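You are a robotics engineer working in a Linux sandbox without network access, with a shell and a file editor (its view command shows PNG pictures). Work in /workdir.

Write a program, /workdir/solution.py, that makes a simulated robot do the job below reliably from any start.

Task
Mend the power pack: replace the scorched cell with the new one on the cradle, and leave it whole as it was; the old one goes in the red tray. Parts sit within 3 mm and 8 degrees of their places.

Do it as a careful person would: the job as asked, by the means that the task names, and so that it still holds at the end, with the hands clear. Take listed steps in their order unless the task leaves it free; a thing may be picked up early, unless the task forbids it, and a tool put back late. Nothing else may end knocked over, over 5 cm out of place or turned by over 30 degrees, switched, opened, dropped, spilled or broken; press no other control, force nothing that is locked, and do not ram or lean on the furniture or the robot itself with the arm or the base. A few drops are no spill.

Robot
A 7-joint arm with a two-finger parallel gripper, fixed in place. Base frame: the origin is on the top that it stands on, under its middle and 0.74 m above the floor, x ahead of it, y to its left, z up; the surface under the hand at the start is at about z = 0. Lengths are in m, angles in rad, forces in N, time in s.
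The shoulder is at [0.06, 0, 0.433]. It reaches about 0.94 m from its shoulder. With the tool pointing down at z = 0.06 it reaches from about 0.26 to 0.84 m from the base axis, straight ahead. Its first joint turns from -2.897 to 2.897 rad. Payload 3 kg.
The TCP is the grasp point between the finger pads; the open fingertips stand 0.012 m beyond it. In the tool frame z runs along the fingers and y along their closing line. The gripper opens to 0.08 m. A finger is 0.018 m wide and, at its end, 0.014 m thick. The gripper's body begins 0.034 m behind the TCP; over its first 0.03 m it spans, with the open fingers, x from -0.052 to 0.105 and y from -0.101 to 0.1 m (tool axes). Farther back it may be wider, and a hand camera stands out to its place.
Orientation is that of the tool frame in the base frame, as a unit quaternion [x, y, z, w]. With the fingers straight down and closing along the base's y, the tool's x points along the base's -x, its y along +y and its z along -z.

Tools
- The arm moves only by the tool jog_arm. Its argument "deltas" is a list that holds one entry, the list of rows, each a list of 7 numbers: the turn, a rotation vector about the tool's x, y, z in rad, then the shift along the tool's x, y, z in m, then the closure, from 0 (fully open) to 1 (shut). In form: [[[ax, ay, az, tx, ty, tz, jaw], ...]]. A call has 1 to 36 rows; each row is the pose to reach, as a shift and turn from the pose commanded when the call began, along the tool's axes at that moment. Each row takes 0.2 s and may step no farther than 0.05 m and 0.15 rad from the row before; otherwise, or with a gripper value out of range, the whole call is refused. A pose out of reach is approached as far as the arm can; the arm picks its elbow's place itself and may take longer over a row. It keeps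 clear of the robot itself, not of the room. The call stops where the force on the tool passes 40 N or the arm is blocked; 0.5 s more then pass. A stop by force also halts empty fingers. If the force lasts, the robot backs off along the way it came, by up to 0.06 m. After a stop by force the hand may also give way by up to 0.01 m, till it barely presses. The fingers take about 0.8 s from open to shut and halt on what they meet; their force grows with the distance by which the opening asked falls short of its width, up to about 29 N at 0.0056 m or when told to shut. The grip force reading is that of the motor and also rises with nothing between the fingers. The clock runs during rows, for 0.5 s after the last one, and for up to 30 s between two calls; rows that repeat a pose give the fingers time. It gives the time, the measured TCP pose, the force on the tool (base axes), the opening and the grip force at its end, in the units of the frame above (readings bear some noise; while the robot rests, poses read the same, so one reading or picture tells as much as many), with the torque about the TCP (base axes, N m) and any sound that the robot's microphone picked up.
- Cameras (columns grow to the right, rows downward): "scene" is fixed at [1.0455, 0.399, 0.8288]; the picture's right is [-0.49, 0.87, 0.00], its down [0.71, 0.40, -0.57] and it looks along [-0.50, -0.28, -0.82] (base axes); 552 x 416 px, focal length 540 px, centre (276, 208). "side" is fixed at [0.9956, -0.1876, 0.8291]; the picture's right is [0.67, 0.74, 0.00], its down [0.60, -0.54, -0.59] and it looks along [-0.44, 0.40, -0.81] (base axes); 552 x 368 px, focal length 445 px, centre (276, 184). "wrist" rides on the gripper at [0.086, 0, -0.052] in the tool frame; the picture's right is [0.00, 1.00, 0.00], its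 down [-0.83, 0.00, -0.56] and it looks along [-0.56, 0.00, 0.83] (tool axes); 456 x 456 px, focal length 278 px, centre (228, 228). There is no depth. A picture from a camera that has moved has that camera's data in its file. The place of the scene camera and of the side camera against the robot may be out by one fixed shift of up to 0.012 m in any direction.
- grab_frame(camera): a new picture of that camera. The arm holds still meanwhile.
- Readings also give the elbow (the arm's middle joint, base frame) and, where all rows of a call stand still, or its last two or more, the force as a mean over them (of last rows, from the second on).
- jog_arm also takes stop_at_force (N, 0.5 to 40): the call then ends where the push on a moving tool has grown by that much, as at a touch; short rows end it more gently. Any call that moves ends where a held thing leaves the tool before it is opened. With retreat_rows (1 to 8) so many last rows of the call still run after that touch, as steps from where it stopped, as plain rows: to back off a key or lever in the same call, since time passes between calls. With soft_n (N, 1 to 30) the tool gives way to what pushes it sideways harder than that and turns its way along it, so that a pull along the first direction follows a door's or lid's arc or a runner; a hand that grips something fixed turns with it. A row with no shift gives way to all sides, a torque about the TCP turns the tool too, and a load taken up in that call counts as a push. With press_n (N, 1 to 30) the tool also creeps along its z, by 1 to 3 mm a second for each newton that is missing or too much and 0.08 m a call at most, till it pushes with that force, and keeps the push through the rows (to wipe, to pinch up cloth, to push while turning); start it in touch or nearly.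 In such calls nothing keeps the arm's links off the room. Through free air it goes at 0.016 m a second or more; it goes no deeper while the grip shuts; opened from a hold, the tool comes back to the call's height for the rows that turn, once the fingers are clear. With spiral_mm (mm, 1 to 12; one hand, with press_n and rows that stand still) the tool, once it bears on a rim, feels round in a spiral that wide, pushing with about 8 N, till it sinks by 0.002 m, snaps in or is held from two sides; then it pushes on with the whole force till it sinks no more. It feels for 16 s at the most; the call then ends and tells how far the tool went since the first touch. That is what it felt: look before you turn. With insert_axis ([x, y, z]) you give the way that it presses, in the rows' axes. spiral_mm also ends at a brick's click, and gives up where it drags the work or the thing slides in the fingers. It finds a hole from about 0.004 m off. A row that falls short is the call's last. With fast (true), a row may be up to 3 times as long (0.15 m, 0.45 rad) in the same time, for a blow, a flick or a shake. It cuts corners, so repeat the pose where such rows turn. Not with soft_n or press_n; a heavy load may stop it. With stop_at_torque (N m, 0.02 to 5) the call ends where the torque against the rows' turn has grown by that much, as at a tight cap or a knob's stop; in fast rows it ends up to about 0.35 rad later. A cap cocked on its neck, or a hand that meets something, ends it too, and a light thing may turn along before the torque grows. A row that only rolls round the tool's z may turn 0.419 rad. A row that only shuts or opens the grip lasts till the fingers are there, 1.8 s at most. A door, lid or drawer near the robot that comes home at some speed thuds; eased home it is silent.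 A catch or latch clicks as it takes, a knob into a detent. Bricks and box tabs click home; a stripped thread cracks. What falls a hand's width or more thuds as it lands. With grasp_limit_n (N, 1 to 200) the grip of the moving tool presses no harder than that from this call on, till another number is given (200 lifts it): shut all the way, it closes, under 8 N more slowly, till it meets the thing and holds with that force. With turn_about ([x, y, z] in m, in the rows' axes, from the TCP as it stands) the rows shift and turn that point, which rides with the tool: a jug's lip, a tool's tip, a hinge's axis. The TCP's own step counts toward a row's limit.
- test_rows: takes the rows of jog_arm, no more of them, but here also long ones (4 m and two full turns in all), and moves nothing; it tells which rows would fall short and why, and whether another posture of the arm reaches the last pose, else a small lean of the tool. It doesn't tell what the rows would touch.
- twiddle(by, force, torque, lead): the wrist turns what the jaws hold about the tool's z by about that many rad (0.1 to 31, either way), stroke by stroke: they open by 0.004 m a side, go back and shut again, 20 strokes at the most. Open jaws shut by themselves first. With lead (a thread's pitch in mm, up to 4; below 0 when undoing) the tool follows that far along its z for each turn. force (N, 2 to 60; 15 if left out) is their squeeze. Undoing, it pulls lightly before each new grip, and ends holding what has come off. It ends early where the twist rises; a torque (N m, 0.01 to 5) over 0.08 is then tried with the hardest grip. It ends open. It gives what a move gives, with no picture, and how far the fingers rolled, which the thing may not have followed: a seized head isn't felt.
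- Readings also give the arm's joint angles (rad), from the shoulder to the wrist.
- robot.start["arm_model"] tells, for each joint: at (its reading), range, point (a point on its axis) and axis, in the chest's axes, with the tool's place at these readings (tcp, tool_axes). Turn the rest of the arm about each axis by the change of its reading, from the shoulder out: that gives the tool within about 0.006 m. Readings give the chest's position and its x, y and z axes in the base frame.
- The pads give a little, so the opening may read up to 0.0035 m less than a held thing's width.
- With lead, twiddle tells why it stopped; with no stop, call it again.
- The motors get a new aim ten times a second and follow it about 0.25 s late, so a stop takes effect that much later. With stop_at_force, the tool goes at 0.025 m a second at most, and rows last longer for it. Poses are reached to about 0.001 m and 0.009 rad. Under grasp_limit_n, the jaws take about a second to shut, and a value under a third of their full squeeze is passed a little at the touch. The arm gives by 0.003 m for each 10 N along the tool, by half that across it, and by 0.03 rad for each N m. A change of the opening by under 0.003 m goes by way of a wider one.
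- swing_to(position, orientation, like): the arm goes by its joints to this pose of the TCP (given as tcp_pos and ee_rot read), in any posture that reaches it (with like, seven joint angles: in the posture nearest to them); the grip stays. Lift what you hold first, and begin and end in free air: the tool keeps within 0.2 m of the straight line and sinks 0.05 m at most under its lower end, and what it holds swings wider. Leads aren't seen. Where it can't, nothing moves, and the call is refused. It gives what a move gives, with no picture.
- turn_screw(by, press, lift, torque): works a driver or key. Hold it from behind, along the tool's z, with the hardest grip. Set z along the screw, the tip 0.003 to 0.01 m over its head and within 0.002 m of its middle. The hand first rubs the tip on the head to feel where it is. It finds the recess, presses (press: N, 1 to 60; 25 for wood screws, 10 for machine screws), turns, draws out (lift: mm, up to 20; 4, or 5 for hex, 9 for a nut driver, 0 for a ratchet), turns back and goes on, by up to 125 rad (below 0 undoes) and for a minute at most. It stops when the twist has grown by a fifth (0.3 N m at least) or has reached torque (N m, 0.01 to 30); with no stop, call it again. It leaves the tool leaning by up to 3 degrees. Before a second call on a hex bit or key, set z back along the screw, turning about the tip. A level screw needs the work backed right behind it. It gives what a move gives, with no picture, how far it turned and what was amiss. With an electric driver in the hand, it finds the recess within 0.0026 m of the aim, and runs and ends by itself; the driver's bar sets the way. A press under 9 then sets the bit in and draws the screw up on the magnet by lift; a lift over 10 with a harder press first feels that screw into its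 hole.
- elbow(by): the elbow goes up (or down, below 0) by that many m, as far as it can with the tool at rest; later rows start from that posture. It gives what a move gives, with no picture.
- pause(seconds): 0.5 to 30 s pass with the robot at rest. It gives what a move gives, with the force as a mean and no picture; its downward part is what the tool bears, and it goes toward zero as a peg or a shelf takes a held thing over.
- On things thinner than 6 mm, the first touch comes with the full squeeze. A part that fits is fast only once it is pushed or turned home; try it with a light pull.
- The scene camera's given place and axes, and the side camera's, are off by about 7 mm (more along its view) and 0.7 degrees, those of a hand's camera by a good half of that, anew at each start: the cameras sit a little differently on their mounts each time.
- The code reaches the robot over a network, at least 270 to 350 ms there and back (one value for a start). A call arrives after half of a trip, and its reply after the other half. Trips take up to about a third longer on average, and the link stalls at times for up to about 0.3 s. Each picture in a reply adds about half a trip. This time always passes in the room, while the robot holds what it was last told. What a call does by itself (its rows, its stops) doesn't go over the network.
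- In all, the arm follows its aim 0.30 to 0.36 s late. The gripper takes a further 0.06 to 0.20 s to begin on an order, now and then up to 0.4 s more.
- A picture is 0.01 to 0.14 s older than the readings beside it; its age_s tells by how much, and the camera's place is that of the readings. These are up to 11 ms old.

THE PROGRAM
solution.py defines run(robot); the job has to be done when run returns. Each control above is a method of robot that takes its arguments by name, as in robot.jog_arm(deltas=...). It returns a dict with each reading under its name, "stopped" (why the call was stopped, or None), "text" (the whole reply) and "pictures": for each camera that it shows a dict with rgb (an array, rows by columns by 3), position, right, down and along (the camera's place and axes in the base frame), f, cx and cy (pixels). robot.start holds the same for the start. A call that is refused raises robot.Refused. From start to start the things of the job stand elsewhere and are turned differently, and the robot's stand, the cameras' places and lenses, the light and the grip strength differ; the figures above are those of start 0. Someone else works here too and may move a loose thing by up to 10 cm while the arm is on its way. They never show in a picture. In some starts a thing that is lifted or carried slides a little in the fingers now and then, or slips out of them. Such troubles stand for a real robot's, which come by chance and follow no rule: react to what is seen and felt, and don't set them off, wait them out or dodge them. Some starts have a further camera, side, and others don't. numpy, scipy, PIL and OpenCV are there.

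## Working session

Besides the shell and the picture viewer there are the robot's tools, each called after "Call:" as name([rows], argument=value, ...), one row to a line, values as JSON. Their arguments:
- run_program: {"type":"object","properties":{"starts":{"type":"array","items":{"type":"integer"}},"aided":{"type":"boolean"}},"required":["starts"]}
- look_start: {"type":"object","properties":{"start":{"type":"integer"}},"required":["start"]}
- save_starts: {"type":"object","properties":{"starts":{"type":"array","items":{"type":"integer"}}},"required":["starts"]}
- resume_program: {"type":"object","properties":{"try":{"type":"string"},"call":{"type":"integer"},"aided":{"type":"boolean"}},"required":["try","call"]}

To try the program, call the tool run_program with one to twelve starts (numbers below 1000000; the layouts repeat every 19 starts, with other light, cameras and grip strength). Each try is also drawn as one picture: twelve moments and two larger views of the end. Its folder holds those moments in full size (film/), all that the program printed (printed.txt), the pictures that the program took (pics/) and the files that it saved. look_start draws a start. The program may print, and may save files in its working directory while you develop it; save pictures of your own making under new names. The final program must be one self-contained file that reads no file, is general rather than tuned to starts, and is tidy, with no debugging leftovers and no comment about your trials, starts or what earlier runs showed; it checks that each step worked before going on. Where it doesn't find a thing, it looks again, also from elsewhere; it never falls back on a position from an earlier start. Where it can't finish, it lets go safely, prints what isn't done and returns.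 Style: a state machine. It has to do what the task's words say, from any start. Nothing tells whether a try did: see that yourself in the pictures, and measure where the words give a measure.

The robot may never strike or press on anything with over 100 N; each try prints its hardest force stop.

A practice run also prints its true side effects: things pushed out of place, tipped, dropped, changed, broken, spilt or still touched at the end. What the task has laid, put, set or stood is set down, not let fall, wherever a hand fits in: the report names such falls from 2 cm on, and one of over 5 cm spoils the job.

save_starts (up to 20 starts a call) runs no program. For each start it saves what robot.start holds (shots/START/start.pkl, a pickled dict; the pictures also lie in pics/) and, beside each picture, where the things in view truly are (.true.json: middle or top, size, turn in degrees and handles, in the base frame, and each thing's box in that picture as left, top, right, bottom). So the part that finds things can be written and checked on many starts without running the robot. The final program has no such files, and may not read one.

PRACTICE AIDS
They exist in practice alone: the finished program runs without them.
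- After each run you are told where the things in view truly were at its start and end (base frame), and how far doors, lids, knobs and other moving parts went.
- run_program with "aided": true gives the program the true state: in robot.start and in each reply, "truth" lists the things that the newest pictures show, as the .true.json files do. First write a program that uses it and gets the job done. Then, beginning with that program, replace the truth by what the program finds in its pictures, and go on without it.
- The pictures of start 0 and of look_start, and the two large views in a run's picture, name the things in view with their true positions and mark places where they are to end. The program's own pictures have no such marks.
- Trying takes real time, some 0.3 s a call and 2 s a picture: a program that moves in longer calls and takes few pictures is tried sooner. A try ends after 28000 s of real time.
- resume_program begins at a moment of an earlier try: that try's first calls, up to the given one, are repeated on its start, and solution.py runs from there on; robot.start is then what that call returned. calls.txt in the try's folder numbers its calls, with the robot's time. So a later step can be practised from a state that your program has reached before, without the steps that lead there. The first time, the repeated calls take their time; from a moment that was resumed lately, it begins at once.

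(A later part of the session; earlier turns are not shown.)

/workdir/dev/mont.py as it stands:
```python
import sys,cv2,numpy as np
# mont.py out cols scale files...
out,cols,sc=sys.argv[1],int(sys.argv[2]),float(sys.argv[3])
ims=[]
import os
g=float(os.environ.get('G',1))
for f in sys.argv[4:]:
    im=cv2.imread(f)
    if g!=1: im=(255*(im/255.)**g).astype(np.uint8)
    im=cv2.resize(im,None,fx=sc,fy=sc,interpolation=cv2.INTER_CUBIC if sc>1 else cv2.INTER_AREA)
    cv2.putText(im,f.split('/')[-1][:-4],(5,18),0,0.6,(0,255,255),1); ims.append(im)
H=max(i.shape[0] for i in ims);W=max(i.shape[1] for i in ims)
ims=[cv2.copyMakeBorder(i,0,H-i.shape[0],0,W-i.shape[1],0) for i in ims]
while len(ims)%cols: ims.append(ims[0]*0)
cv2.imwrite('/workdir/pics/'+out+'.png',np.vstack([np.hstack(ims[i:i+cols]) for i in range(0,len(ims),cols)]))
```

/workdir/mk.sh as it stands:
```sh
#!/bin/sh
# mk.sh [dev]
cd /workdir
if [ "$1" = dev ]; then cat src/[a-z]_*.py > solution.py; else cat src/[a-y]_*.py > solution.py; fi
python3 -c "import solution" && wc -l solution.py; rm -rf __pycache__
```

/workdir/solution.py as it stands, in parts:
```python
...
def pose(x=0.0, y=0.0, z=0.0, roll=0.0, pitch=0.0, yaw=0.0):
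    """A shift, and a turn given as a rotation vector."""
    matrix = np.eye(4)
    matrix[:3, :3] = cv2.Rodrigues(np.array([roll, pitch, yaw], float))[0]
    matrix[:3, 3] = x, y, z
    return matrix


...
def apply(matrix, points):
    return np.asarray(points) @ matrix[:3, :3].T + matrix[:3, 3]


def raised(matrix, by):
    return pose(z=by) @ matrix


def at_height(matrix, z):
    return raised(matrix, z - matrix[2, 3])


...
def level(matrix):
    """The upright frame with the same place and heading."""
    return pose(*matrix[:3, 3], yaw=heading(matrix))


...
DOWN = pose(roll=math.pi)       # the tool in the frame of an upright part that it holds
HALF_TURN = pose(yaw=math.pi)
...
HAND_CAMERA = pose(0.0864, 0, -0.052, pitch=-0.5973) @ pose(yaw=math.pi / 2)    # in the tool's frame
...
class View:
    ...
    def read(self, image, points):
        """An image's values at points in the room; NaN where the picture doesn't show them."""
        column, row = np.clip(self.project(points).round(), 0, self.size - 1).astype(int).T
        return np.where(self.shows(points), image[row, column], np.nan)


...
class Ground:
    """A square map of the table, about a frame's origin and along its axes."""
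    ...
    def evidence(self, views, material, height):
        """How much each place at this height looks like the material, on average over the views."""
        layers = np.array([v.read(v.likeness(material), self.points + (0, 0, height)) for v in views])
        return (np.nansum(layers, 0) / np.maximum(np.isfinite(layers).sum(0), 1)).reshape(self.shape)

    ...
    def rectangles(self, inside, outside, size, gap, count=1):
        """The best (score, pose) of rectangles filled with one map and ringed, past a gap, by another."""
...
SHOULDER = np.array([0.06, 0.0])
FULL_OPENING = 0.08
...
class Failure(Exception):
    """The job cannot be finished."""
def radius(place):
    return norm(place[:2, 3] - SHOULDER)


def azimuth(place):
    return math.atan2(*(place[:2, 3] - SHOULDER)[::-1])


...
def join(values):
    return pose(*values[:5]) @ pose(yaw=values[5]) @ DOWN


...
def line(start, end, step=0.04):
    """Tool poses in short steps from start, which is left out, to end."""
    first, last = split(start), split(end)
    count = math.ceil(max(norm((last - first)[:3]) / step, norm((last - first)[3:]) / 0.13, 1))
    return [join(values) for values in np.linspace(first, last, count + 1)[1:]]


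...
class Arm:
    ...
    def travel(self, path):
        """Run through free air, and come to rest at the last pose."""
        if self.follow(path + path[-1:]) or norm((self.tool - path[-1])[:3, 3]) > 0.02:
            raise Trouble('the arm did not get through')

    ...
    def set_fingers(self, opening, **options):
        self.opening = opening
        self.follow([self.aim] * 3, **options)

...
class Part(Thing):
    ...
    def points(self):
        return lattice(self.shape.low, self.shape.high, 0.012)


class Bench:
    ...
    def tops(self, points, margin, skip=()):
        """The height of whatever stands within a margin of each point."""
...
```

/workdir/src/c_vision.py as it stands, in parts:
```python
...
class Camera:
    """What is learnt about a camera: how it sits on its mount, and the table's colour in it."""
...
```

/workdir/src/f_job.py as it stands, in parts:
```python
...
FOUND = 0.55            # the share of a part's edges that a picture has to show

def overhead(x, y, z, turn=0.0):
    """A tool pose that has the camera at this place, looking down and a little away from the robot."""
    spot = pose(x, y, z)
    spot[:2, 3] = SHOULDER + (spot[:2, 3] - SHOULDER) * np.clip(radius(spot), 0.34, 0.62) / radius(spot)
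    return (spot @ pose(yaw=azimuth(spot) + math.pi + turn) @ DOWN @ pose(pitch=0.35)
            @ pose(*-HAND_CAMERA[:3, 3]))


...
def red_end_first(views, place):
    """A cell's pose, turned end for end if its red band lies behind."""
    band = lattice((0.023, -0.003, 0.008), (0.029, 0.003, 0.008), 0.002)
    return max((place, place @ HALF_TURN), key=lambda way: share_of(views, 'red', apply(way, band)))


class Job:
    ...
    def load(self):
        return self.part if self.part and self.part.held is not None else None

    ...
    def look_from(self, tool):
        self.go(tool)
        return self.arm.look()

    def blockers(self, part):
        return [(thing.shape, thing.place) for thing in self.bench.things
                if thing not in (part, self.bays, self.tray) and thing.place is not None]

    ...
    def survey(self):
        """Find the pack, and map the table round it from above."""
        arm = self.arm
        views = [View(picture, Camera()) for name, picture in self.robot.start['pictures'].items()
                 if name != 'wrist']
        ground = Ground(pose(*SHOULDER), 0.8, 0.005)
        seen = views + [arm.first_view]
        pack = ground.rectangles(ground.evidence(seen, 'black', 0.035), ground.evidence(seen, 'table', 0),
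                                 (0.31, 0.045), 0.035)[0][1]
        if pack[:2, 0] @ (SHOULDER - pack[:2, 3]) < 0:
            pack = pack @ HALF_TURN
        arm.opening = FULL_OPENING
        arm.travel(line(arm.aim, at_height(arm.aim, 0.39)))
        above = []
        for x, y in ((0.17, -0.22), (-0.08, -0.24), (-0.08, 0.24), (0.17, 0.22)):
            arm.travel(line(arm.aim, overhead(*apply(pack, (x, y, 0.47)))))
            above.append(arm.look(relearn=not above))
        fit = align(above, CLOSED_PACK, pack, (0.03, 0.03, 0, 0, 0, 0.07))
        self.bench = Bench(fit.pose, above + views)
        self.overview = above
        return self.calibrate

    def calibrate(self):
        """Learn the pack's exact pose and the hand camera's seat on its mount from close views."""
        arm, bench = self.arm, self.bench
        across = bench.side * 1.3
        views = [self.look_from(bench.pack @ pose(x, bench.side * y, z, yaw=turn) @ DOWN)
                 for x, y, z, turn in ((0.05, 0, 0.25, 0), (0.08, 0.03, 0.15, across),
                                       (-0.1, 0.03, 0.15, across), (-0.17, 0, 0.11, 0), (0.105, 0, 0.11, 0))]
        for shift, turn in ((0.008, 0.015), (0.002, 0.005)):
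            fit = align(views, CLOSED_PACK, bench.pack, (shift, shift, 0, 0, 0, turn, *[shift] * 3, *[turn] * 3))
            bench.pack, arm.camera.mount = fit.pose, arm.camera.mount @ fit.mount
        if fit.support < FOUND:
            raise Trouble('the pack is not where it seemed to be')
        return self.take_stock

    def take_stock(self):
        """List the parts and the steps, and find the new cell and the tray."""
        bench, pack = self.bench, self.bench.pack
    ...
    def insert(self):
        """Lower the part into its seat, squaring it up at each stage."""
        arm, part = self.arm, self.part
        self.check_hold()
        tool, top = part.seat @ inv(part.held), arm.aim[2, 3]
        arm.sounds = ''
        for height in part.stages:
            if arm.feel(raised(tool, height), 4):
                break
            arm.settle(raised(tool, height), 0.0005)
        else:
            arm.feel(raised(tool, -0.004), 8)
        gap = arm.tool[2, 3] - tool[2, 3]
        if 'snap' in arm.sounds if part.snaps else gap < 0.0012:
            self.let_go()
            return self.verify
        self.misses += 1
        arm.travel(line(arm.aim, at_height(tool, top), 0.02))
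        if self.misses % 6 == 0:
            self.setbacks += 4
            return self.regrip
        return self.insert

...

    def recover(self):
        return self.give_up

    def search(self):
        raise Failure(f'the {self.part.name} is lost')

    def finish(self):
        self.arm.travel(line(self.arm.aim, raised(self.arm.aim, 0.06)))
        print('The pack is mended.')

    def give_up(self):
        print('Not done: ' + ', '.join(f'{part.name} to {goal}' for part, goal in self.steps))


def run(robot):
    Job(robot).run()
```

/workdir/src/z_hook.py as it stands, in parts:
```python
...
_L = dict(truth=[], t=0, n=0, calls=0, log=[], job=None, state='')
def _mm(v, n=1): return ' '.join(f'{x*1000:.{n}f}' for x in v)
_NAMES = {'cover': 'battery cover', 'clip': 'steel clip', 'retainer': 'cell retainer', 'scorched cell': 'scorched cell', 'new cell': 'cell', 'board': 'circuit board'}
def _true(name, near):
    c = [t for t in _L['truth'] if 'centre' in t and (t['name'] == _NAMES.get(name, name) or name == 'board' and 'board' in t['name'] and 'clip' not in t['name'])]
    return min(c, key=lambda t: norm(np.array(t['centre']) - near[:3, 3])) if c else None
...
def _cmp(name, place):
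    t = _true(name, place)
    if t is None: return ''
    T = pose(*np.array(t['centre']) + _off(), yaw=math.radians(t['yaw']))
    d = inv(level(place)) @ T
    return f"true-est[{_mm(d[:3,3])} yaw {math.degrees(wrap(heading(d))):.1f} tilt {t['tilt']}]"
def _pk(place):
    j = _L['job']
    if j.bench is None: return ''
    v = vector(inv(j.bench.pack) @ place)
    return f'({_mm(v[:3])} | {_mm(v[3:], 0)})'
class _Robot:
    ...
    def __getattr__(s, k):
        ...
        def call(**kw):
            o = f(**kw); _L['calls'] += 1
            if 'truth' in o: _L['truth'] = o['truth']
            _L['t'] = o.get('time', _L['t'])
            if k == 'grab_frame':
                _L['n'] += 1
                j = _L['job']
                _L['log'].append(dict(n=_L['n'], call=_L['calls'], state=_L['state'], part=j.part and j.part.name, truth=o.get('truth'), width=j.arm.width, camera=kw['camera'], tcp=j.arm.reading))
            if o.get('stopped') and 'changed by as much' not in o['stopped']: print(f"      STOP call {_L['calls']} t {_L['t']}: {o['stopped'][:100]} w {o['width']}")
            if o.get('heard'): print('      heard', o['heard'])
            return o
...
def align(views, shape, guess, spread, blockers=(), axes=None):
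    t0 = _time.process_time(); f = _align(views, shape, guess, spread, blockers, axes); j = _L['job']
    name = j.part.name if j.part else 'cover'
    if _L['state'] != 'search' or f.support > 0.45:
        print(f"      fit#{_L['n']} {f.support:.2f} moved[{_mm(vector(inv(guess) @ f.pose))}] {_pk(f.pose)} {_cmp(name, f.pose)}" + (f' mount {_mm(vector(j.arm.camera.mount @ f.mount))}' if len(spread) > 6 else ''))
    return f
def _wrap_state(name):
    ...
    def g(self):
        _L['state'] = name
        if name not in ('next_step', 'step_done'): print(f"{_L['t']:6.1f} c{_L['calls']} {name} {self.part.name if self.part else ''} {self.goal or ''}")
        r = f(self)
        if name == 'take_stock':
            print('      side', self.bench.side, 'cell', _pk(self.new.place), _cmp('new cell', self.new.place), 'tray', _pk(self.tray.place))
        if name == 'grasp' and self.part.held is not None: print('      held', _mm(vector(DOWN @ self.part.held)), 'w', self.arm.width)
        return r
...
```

Call:
run_program(starts=[0], aided=true)

```text
start 0: the program ran to its end; ended at 190 s after 106 calls; force stops 0; side effects: none; picture: runs/016_start0/film.png
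truly, at the start (base frame, m): cell middle [0.318, -0.06, 0.009], turned 108.0 degrees; battery cover middle [0.5, 0.135, 0.032], turned 180.0 degrees; scrap top [0.795, 0.135, 0.004], turned 180.0 degrees; cradle middle [0.22, 0.15, 0.008], turned 180.0 degrees
truly, at the end (base frame, m): cell middle [0.606, 0.135, 0.024], turned 180.0 degrees; cell middle [0.412, 0.015, 0.009], turned 135.0 degrees; cell middle [0.465, 0.135, 0.024], turned 180.0 degrees; cell middle [0.393, 0.135, 0.024], turned 180.0 degrees; cell retainer middle [0.511, 0.214, 0.006], turned 180.0 degrees; protection board middle [0.511, 0.214, 0.014], turned 180.0 degrees; steel clip middle [0.55, 0.275, 0.011], turned -179.0 degrees; steel clip middle [0.45, 0.275, 0.011], turned -180.0 degrees; battery cover middle [0.521, 0.34, 0.017], turned -179.0 degrees; scorched cell middle [0.802, 0.138, 0.013], turned -169.0 degrees; scrap top [0.795, 0.135, 0.004], turned 180.0 degrees; cradle middle [0.22, 0.15, 0.008], turned 180.0 degrees; leaflet middle [0.583, -0.181, 0.133], turned 174.0 degrees; red tray middle [0.795, 0.135, 0.011], turned 180.0 degrees; tape measure middle [0.12, -0.24, 0.033], turned 155.0 degrees
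.0286
 100.4 c54 lift clip aside
      heard pop
      fit#17 0.90 moved[0.5 -0.0 1.2 0.1 -16.1 0.8] (105.5 0.2 54.9 | -1 -16 -9) true-est[0.3 -0.4 -0.9 yaw 0.5 tilt 0]
 103.3 c57 carry clip aside
 107.5 c58 set_down clip aside
      fit#18 0.62 moved[0.0 0.0 -0.0 0.1 0.2 0.3] (50.1 -139.2 32.6 | -8 0 -4) true-est[-0.4 0.1 -1.6 yaw 0.2 tilt 1]
      touch 3 at -0.1 -0.0 13.2 from goal
 113.6 c62 locate retainer aside
      fit#19 0.82 moved[0.4 -0.0 0.0 0.0 0.0 -0.5] (0.4 -0.0 31.5 | 0 0 -0) true-est[-0.7 -0.1 1.5 yaw 0.0 tilt 0]
 116.4 c64 grasp retainer aside
      held -0.4 -0.0 -8.6 -2.0 -2.0 -4.5 w 0.0234
 124.5 c68 lift retainer aside
      fit#20 0.82 moved[0.0 0.0 1.8 -2.1 3.9 1.4] (0.1 0.3 44.5 | -2 3 0) true-est[-0.4 -0.4 -0.6 yaw -0.0 tilt 0]
 125.9 c70 carry retainer aside
 129.5 c71 set_down retainer aside
      fit#21 0.82 moved[-0.3 0.1 -0.5 -2.1 0.5 -1.2] (-9.8 -79.7 25.0 | -1 -0 -3) true-est[-0.5 -0.4 -0.1 yaw 0.2 tilt 0]
      touch 3 at -1.1 0.6 13.6 from goal
 135.2 c75 inspect_cells scorched cell tray
 141.2 c79 locate scorched cell tray
      fit#24 0.78 moved[-1.2 0.4 0.0 0.0 0.0 -9.3] (-36.7 0.4 24.0 | 0 0 -9) true-est[1.5 -0.5 -0.1 yaw 0.5 tilt 0]
 144.9 c81 grasp scorched cell tray
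      held -0.3 -0.0 -7.2 -2.0 -4.0 0.7 w 0.017
 152.2 c84 lift scorched cell tray
      fit#25 0.89 moved[3.1 0.2 3.0 0.0 -25.9 -2.4] (-33.1 1.9 51.0 | -1 -27 -10) true-est[-2.1 0.0 -3.0 yaw 0.6 tilt 0]
 153.7 c86 carry scorched cell tray
 159.4 c88 set_down scorched cell tray
      fit#26 0.92 moved[-0.8 -0.0 -0.5 -0.1 4.9 -0.2] (-300.8 -4.6 35.9 | -5 2 185) true-est[-1.4 -0.2 -2.0 yaw 0.4 tilt 1]
      touch 3 at -1.1 -0.5 14.5 from goal
 165.1 c92 read_polarity new cell seat
 168.5 c94 locate new cell seat
      fit#29 0.97 moved[5.5 -0.7 1.9 -0.0 -28.3 -85.4] (181.5 194.7 10.9 | -17 -25 -1253) true-est[-0.2 0.3 -1.9 yaw -0.2 tilt 0]
 177.1 c99 grasp new cell seat
      held -16.4 -0.0 -7.6 0.0 0.6 -3.7 w 0.0171
 184.9 c103 lift new cell seat
      fit#30 0.80 moved[0.1 0.0 0.4 0.0 11.2 1.4] (181.7 194.7 30.9 | -9 -17 -1252) true-est[-1.1 0.5 -2.0 yaw -0.3 tilt 0]
 186.3 c105 carry new cell seat
      STOP call 106 t 190.2: stopped in row 13: the held thing left the tool; the commanded pose is now the measured one w 0.0
Setback: the part left the fingers.
 190.2 c106 recover new cell seat
 190.2 c106 give_up new cell seat
Not done: new cell to seat, retainer to seat, clip to seat, clip to seat, cover to seat
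END t 190.2 calls 106 pics 30 setbacks 1
```

```bash
cd /workdir && head -60 runs/016_start0/printed.txt; ls runs/016_start0/pics | head -8
```

```text
   0.0 c0 survey  
      fit#4 0.61 moved[2.5 -0.8 0.0 0.0 0.0 2.0]  true-est[-3.3 -3.2 32.0 yaw -0.1 tilt 0]
  14.6 c9 calibrate  
      fit#9 0.89 moved[-2.9 -3.0 0.0 0.0 0.0 -2.1] (-2.9 -3.0 0.0 | 0 0 -2) true-est[-0.3 -0.1 32.0 yaw 0.0 tilt 0] mount 0.1 0.4 0.2 -6.3 -1.2 -2.3
      fit#9 0.89 moved[0.0 0.1 0.0 0.0 0.0 0.1] (0.0 0.1 0.0 | 0 0 0) true-est[-0.3 -0.2 32.0 yaw 0.0 tilt 0] mount 0.0 0.3 0.3 -7.0 -1.2 -2.2
  36.8 c19 take_stock  
      side -1 cell (180.0 200.0 9.0 | 0 0 -1168) true-est[5.4 -0.5 -0.0 yaw -5.1 tilt 0] tray (-300.0 -4.0 0.0 | 0 0 -0)
  36.8 c19 locate cover aside
      fit#10 0.99 moved[0.5 -0.1 0.0 0.0 0.0 -0.2] (0.5 -0.1 32.0 | 0 0 -0) true-est[-0.8 -0.0 -0.0 yaw 0.0 tilt 0]
  41.3 c21 grasp cover aside
      held -0.3 -0.0 -6.3 2.0 -4.0 -2.2 w 0.0397
  48.9 c24 lift cover aside
      heard pop
      fit#11 0.98 moved[0.0 0.1 0.6 -0.0 0.6 -0.4] (0.5 1.0 70.2 | 1 -1 0) true-est[-0.8 -0.1 -0.2 yaw -0.0 tilt 0]
  51.9 c27 carry cover aside
  56.6 c28 set_down cover aside
      fit#12 0.99 moved[0.0 -0.0 -0.1 0.0 -0.9 0.2] (-20.9 -198.9 37.9 | 1 -2 1) true-est[-1.4 -0.3 -0.9 yaw -0.0 tilt 0]
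      touch 3 at -0.4 0.3 12.2 from goal
  62.3 c32 locate clip aside
      fit#13 0.85 moved[-0.8 -0.1 0.0 0.0 0.0 -12.4] (-107.3 -0.1 26.5 | 0 0 -12) true-est[1.0 0.0 0.5 yaw 0.7 tilt 0]
  65.5 c34 grasp clip aside
      held 0.6 -0.0 -7.1 -4.0 4.0 -0.4 w 0.0284
  75.0 c39 lift clip aside
      heard pop
      fit#14 0.85 moved[0.4 -0.0 1.4 0.4 -10.0 0.8] (-107.1 -0.0 54.1 | -2 -10 -12) true-est[-0.2 -0.1 -1.1 yaw 0.7 tilt 0]
  77.9 c42 carry clip aside
  82.0 c43 set_down clip aside
      fit#15 0.59 moved[-0.2 -0.0 -0.1 -0.4 -11.0 0.1] (-50.3 -140.9 31.8 | -6 -14 2) true-est[0.0 -0.2 -1.9 yaw 0.9 tilt 0]
      touch 3 at -0.4 -0.3 12.9 from goal
  87.9 c47 locate clip aside
      fit#16 0.80 moved[-0.8 -0.2 0.0 0.0 0.0 -11.1] (105.7 -0.2 26.5 | 0 0 -11) true-est[1.0 0.1 0.5 yaw 0.6 tilt 0]
  91.2 c49 grasp clip aside
      held -0.1 -0.0 -6.8 -2.0 -0.0 -3.1 w 0.0286
 100.4 c54 lift clip aside
      heard pop
      fit#17 0.90 moved[0.5 -0.0 1.2 0.1 -16.1 0.8] (105.5 0.2 54.9 | -1 -16 -9) true-est[0.3 -0.4 -0.9 yaw 0.5 tilt 0]
 103.3 c57 carry clip aside
 107.5 c58 set_down clip aside
      fit#18 0.62 moved[0.0 0.0 -0.0 0.1 0.2 0.3] (50.1 -139.2 32.6 | -8 0 -4) true-est[-0.4 0.1 -1.6 yaw 0.2 tilt 1]
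      touch 3 at -0.1 -0.0 13.2 from goal
 113.6 c62 locate retainer aside
      fit#19 0.82 moved[0.4 -0.0 0.0 0.0 0.0 -0.5] (0.4 -0.0 31.5 | 0 0 -0) true-est[-0.7 -0.1 1.5 yaw 0.0 tilt 0]
 116.4 c64 grasp retainer aside
      held -0.4 -0.0 -8.6 -2.0 -2.0 -4.5 w 0.0234
 124.5 c68 lift retainer aside
      fit#20 0.82 moved[0.0 0.0 1.8 -2.1 3.9 1.4] (0.1 0.3 44.5 | -2 3 0) true-est[-0.4 -0.4 -0.6 yaw -0.0 tilt 0]
 125.9 c70 carry retainer aside
 129.5 c71 set_down retainer aside
      fit#21 0.82 moved[-0.3 0.1 -0.5 -2.1 0.5 -1.2] (-9.8 -79.7 25.0 | -1 -0 -3) true-est[-0.5 -0.4 -0.1 yaw 0.2 tilt 0]
      touch 3 at -1.1 0.6 13.6 from goal
 135.2 c75 inspect_cells scorched cell tray
 141.2 c79 locate scorched cell tray
      fit#24 0.78 moved[-1.2 0.4 0.0 0.0 0.0 -9.3] (-36.7 0.4 24.0 | 0 0 -9) true-est[1.5 -0.5 -0.1 yaw 0.5 tilt 0]
 144.9 c81 grasp scorched cell tray
      held -0.3 -0.0 -7.2 -2.0 -4.0 0.7 w 0.017
 152.2 c84 lift scorched cell tray
      fit#25 0.89 moved[3.1 0.2 3.0 0.0 -25.9 -2.4] (-33.1 1.9 51.0 | -1 -27 -10) true-est[-2.1 0.0 -3.0 yaw 0.6 tilt 0]
 153.7 c86 carry scorched cell tray
 159.4 c88 set_down scorched cell tray
      fit#26 0.92 moved[-0.8 -0.0 -0.5 -0.1 4.9 -0.2] (-300.8 -4.6 35.9 | -5 2 185) true-est[-1.4 -0.2 -2.0 yaw 0.4 tilt 1]
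000_scene.json
000_scene.png
000_side.json
000_side.png
000_wrist.json
000_wrist.png
003_wrist.json
003_wrist.png
```

View /workdir/runs/016_start0/film.png

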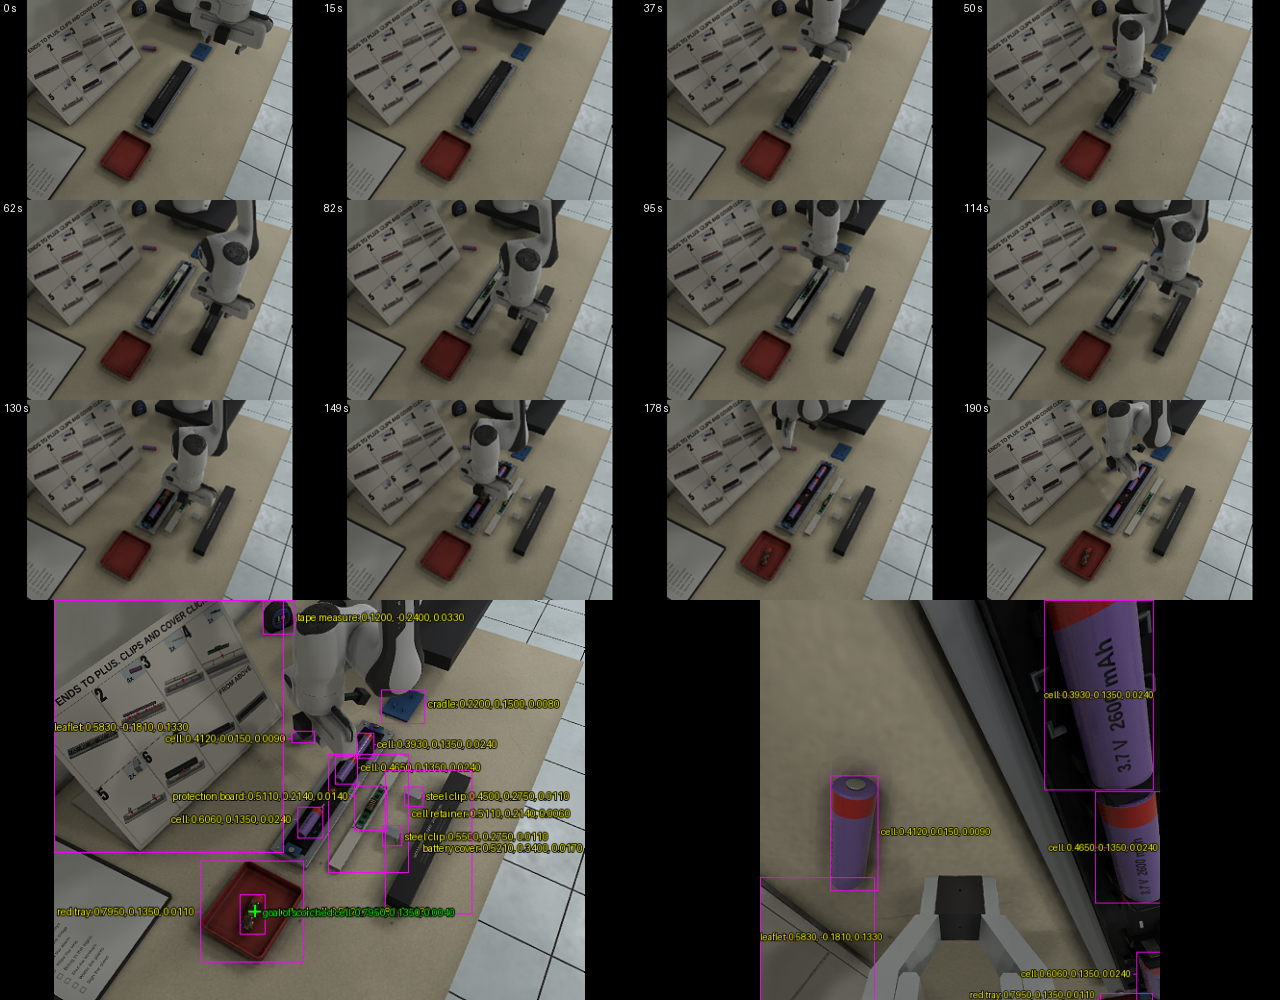

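```bash
cd /workdir && cat >> dev/core.py <<'E'
def load_run(name):
    """views of a dev run, with truth"""
    d=f'/workdir/runs/{name}'; L=pickle.load(open(d+'/log.pkl','rb')); cam=Camera(); cam.mount=L['mount']; V={}
    for e in L['log']:
        f=f"{d}/pics/{e['call']:03d}_{e['camera']}"; j=json.load(open(f+'.json')); j=dict(j); j['rgb']=cv2.imread(f+'.png')[:,:,::-1].copy()
        e['pic']=j
    L['cam']=cam
    return L
E
cat runs/016_start0/pics/003_wrist.json; ls runs/016_start0/pics | tr '\n' ' ' | head -c 600; python3 - <<'E'
import pickle,cv2,numpy as np
L=pickle.load(open('/workdir/runs/016_start0/log.pkl','rb')); print([e['call'] for e in L['log']])
t=cv2.applyColorMap((L['tall']/0.3*255).astype('u1'),cv2.COLORMAP_JET); b=np.repeat(L['bare'][...,None],3,2).astype('u1')*255
im=cv2.resize(np.hstack([t,b])[::-1],None,fx=5,fy=5,interpolation=0); cv2.imwrite('/workdir/pics/b.png',im)
E
G=0.7 python3 dev/mont.py a 5 0.7 $(ls runs/016_start0/pics/*wrist.png | head -10)
```

```text
{"position": [0.3311, 0.3496, 0.4701], "right": [-0.7899, 0.6132, -0.0012], "down": [0.5949, 0.7668, 0.241], "along": [0.1487, 0.1897, -0.9705], "f": 277.5, "cx": 228.0, "cy": 228.0, "age_s": 0.053}000_scene.json 000_scene.png 000_side.json 000_side.png 000_wrist.json 000_wrist.png 003_wrist.json 003_wrist.png 006_wrist.json 006_wrist.png 008_wrist.json 008_wrist.png 011_wrist.json 011_wrist.png 014_wrist.json 014_wrist.png 016_wrist.json 016_wrist.png 019_wrist.json 019_wrist.png 021_wrist.json 021_wrist.png 024_wrist.json 024_wrist.png 026_wrist.json 026_wrist.png 034_wrist.json 034_wrist.png 037_wrist.json 037_wrist.png 043_wrist.json 043_wrist.png 053_wrist.json 053_wrist.png 056_wrist.json 056_wrist.png 062_wrist.json 062_wrist.png 072_wrist.json 072_wrist.png 075_wrist.json 075_wri[3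, 5, 7, 9, 11, 13, 15, 17, 19, 21, 27, 29, 34, 42, 44, 49, 57, 59, 64, 70, 72, 77, 79, 81, 86, 89, 94, 97, 99, 105]
```

View /workdir/pics/a.png

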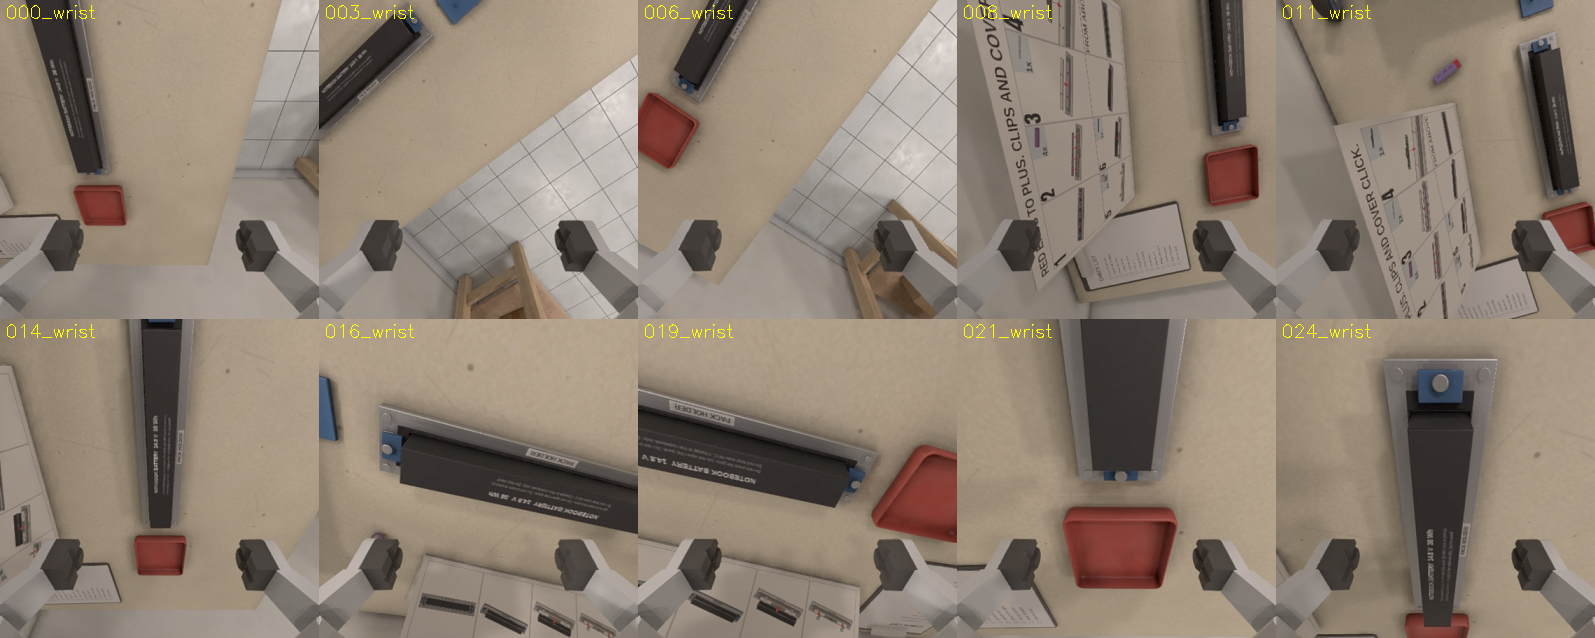

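View /workdir/pics/b.png

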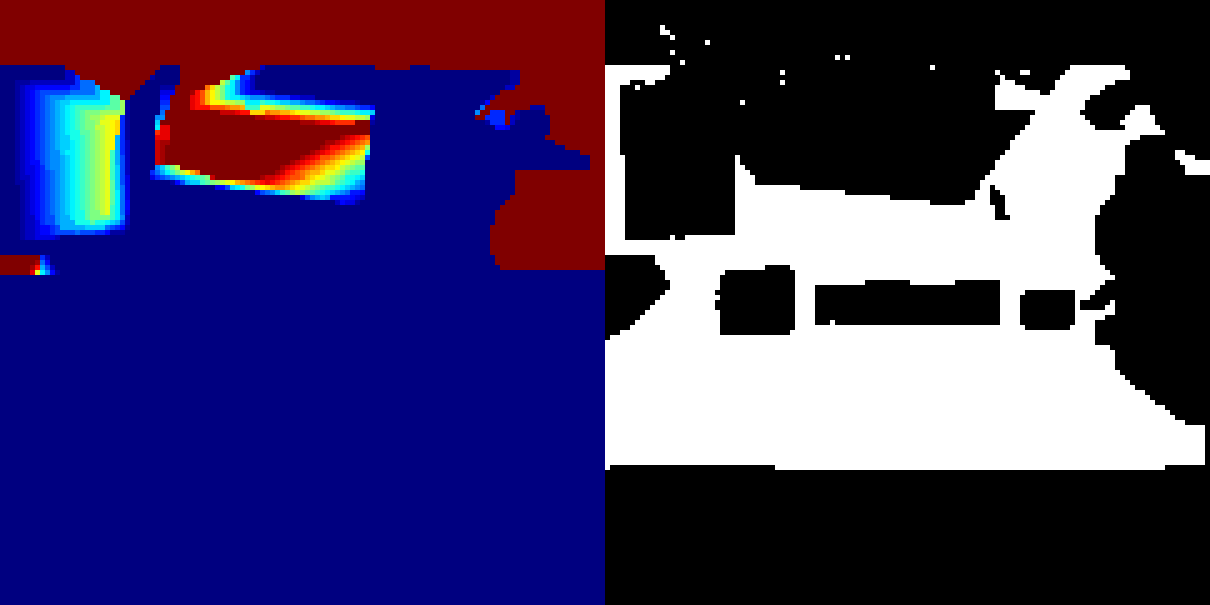

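```bash
cd /workdir && python3 - <<'E'
s=open('src/f_job.py').read()
s=s.replace('''def overhead(x, y, z, turn=0.0):
    """A tool pose that has the camera at this place, looking down and a little away from the robot."""
    spot = pose(x, y, z)
    spot[:2, 3] = SHOULDER + (spot[:2, 3] - SHOULDER) * np.clip(radius(spot), 0.34, 0.62) / radius(spot)
    return (spot @ pose(yaw=azimuth(spot) + math.pi + turn) @ DOWN @ pose(pitch=0.35)
            @ pose(*-HAND_CAMERA[:3, 3]))
''','''def overhead(place, height, turn=0.0, back=0.0):
    """A tool pose that has the camera look down on a place from the robot's side, turned by so much."""
    spot = pose(*place[:2, 3], height, yaw=azimuth(place) + math.pi + turn) @ pose(back)
    spot[:2, 3] = SHOULDER + (spot[:2, 3] - SHOULDER) * np.clip(radius(spot), 0.3, 0.66) / radius(spot)
    return spot @ DOWN @ pose(pitch=0.3) @ pose(*-HAND_CAMERA[:3, 3])
''')
s=s.replace("overhead(*apply(pack, (x, y, 0.47)))","overhead(pack @ pose(x, y), 0.47)")
s=s.replace("((0.17, -0.22), (-0.08, -0.24), (-0.08, 0.24), (0.17, 0.22))","((0.17, -0.17), (-0.05, -0.17), (-0.05, 0.24), (0.17, 0.22))")
s=s.replace('''    def recover(self):
        return self.give_up

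    def search(self):
        raise Failure(f'the {self.part.name} is lost')
''','''    def recover(self):
        """Go on with the part if it is still held; if not, back away and look for it."""
        arm, part = self.arm, self.part
        if part is None:
            return self.survey
        if self.load():
            if abs(arm.width - part.width) < 0.003:
                return self.lift
            part.place, part.held = arm.tool @ part.held, None
        if arm.width > 0.004:
            arm.set_fingers(min(max(arm.width + 0.008, arm.opening), FULL_OPENING))
        arm.travel(line(arm.aim, raised(arm.aim, 0.04)))
        return self.search if part.place is not None else self.next_step

    def search(self):
        """Look for the part round its last known place, from higher up each time."""
        arm, bench, part = self.arm, self.bench, self.part
        self.searches += 1
        if self.searches > 4:
            raise Failure(f'the {part.name} is nowhere to be seen')
        height = 0.16 + part.shape.high[0] * 0.6 + 0.06 * self.searches
        last = at_height(level(part.place), -part.shape.low[2])
        part.place, arm.opening = last, FULL_OPENING
        views = [self.look_from(overhead(last, height, turn, 0.4 * height)) for turn in (-0.9, 0, 0.9)]
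        ground = Ground(last, 0.7 * height + part.shape.high[0], 0.003)
        inside = ground.evidence(views, part.material, 0.015)
        spots = ground.rectangles(inside, 1 - inside, 2 * part.shape.high[:2], 0.01, 4)
        fits = []
        for spot in [last] + [spot for _, spot in spots]:
            spot = max((spot, spot @ HALF_TURN), key=lambda way: way[:3, 0] @ last[:3, 0])
            foot = np.median(bench.tops(apply(spot, part.points()), 0, [part]))
            guess = at_height(spot, min(foot, 0.04) - part.shape.low[2])
            if part.is_cell:
                guess = red_end_first(views, guess)
            fits.append(align(views, part.shape, guess, (0.015, 0.012, 0.012, 0 if part.is_cell else 0.2, 0.15, 0.2),
                              self.blockers(part)))
        fit = max(fits, key=lambda fit: fit.support)
        if fit.support < FOUND:
            return self.search
        part.place, part.stray = fit.pose, True
        return self.locate
''')
s=s.replace("if 'snap' in arm.sounds if part.snaps else gap < 0.0012:","if 'snap' in arm.sounds if part.snaps else gap < 0.003:")
s=s.replace("""        if fit.support < FOUND:
            return self.search
        part.place = fit.pose
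""","""        if fit.support < FOUND:
            return self.search
        part.place = fit.pose
        if part.is_cell:
            part.place = level(fit.pose) @ pose(pitch=-math.asin(fit.pose[2, 0]))
""")
open('src/f_job.py','w').write(s)
s=open('src/z_hook.py').read()
s=s.replace("def _mm(","""_out = open('log.txt', 'w'); _print = print; _notes = []
def print(*a):
    t = ' '.join(map(str, a)); _out.write(t + '\\n'); _out.flush()
    if t.startswith(('Setback', 'Stopping', 'Not done', 'The pack', 'END', 'Traceback', 'NOTE')): _print(f"{_L['t']:.0f} {t}"[:1500])
def _mm(""",1)
s=s.replace("o = f(**kw); _L['calls'] += 1","o = f(**kw); _L['calls'] += k != 'test_rows'")
s=s.replace("        r = f(self)\n","""        if name == 'search': print('      last', _pk(self.part.place))
        r = f(self)
        if name == 'search':
            t = _true(self.part.name, self.part.place)
            if t: print('NOTE', self.part.name, 'lies', _pk(pose(*t['centre'], yaw=math.radians(t['yaw']))), 'tilt', t['tilt'], t['foot_top_z'], '->', r.__name__, _cmp(self.part.name, self.part.place))
""")
open('src/z_hook.py','w').write(s)
E
sed -i 's/^cd \/workdir$/cd \/workdir/; s/python3 -c "import solution"/python3 -m py_compile solution.py/' mk.sh; ./mk.sh dev; sed -n 1,40p runs/016_start0/calls.txt | tr '\n' ';'; cat > dev/core_load.txt <<'E'
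E
rm dev/core_load.txt
```

```text
1209 solution.py
1 1.8 s jog_arm;2 4.5 s jog_arm;3 4.9 s grab_frame;4 7.6 s jog_arm;5 7.9 s grab_frame;6 12.0 s jog_arm;7 12.3 s grab_frame;8 14.6 s jog_arm;9 14.9 s grab_frame;10 20.4 s jog_arm;11 20.7 s grab_frame;12 24.9 s jog_arm;13 25.2 s grab_frame;14 28.3 s jog_arm;15 28.6 s grab_frame;16 33.0 s jog_arm;17 33.3 s grab_frame;18 36.8 s jog_arm;19 37.1 s grab_frame;20 41.3 s jog_arm;21 41.6 s grab_frame;22 44.9 s jog_arm;23 47.0 s jog_arm;24 48.9 s jog_arm;25 50.3 s jog_arm;26 51.9 s jog_arm;27 52.2 s grab_frame;28 56.6 s jog_arm;29 56.9 s grab_frame;30 59.2 s jog_arm;31 61.0 s jog_arm;32 62.3 s jog_arm;33 65.5 s jog_arm;34 65.8 s grab_frame;35 68.9 s jog_arm;36 70.1 s jog_arm;37 71.2 s jog_arm;38 73.0 s jog_arm;39 75.0 s jog_arm;40 76.3 s jog_arm;
```

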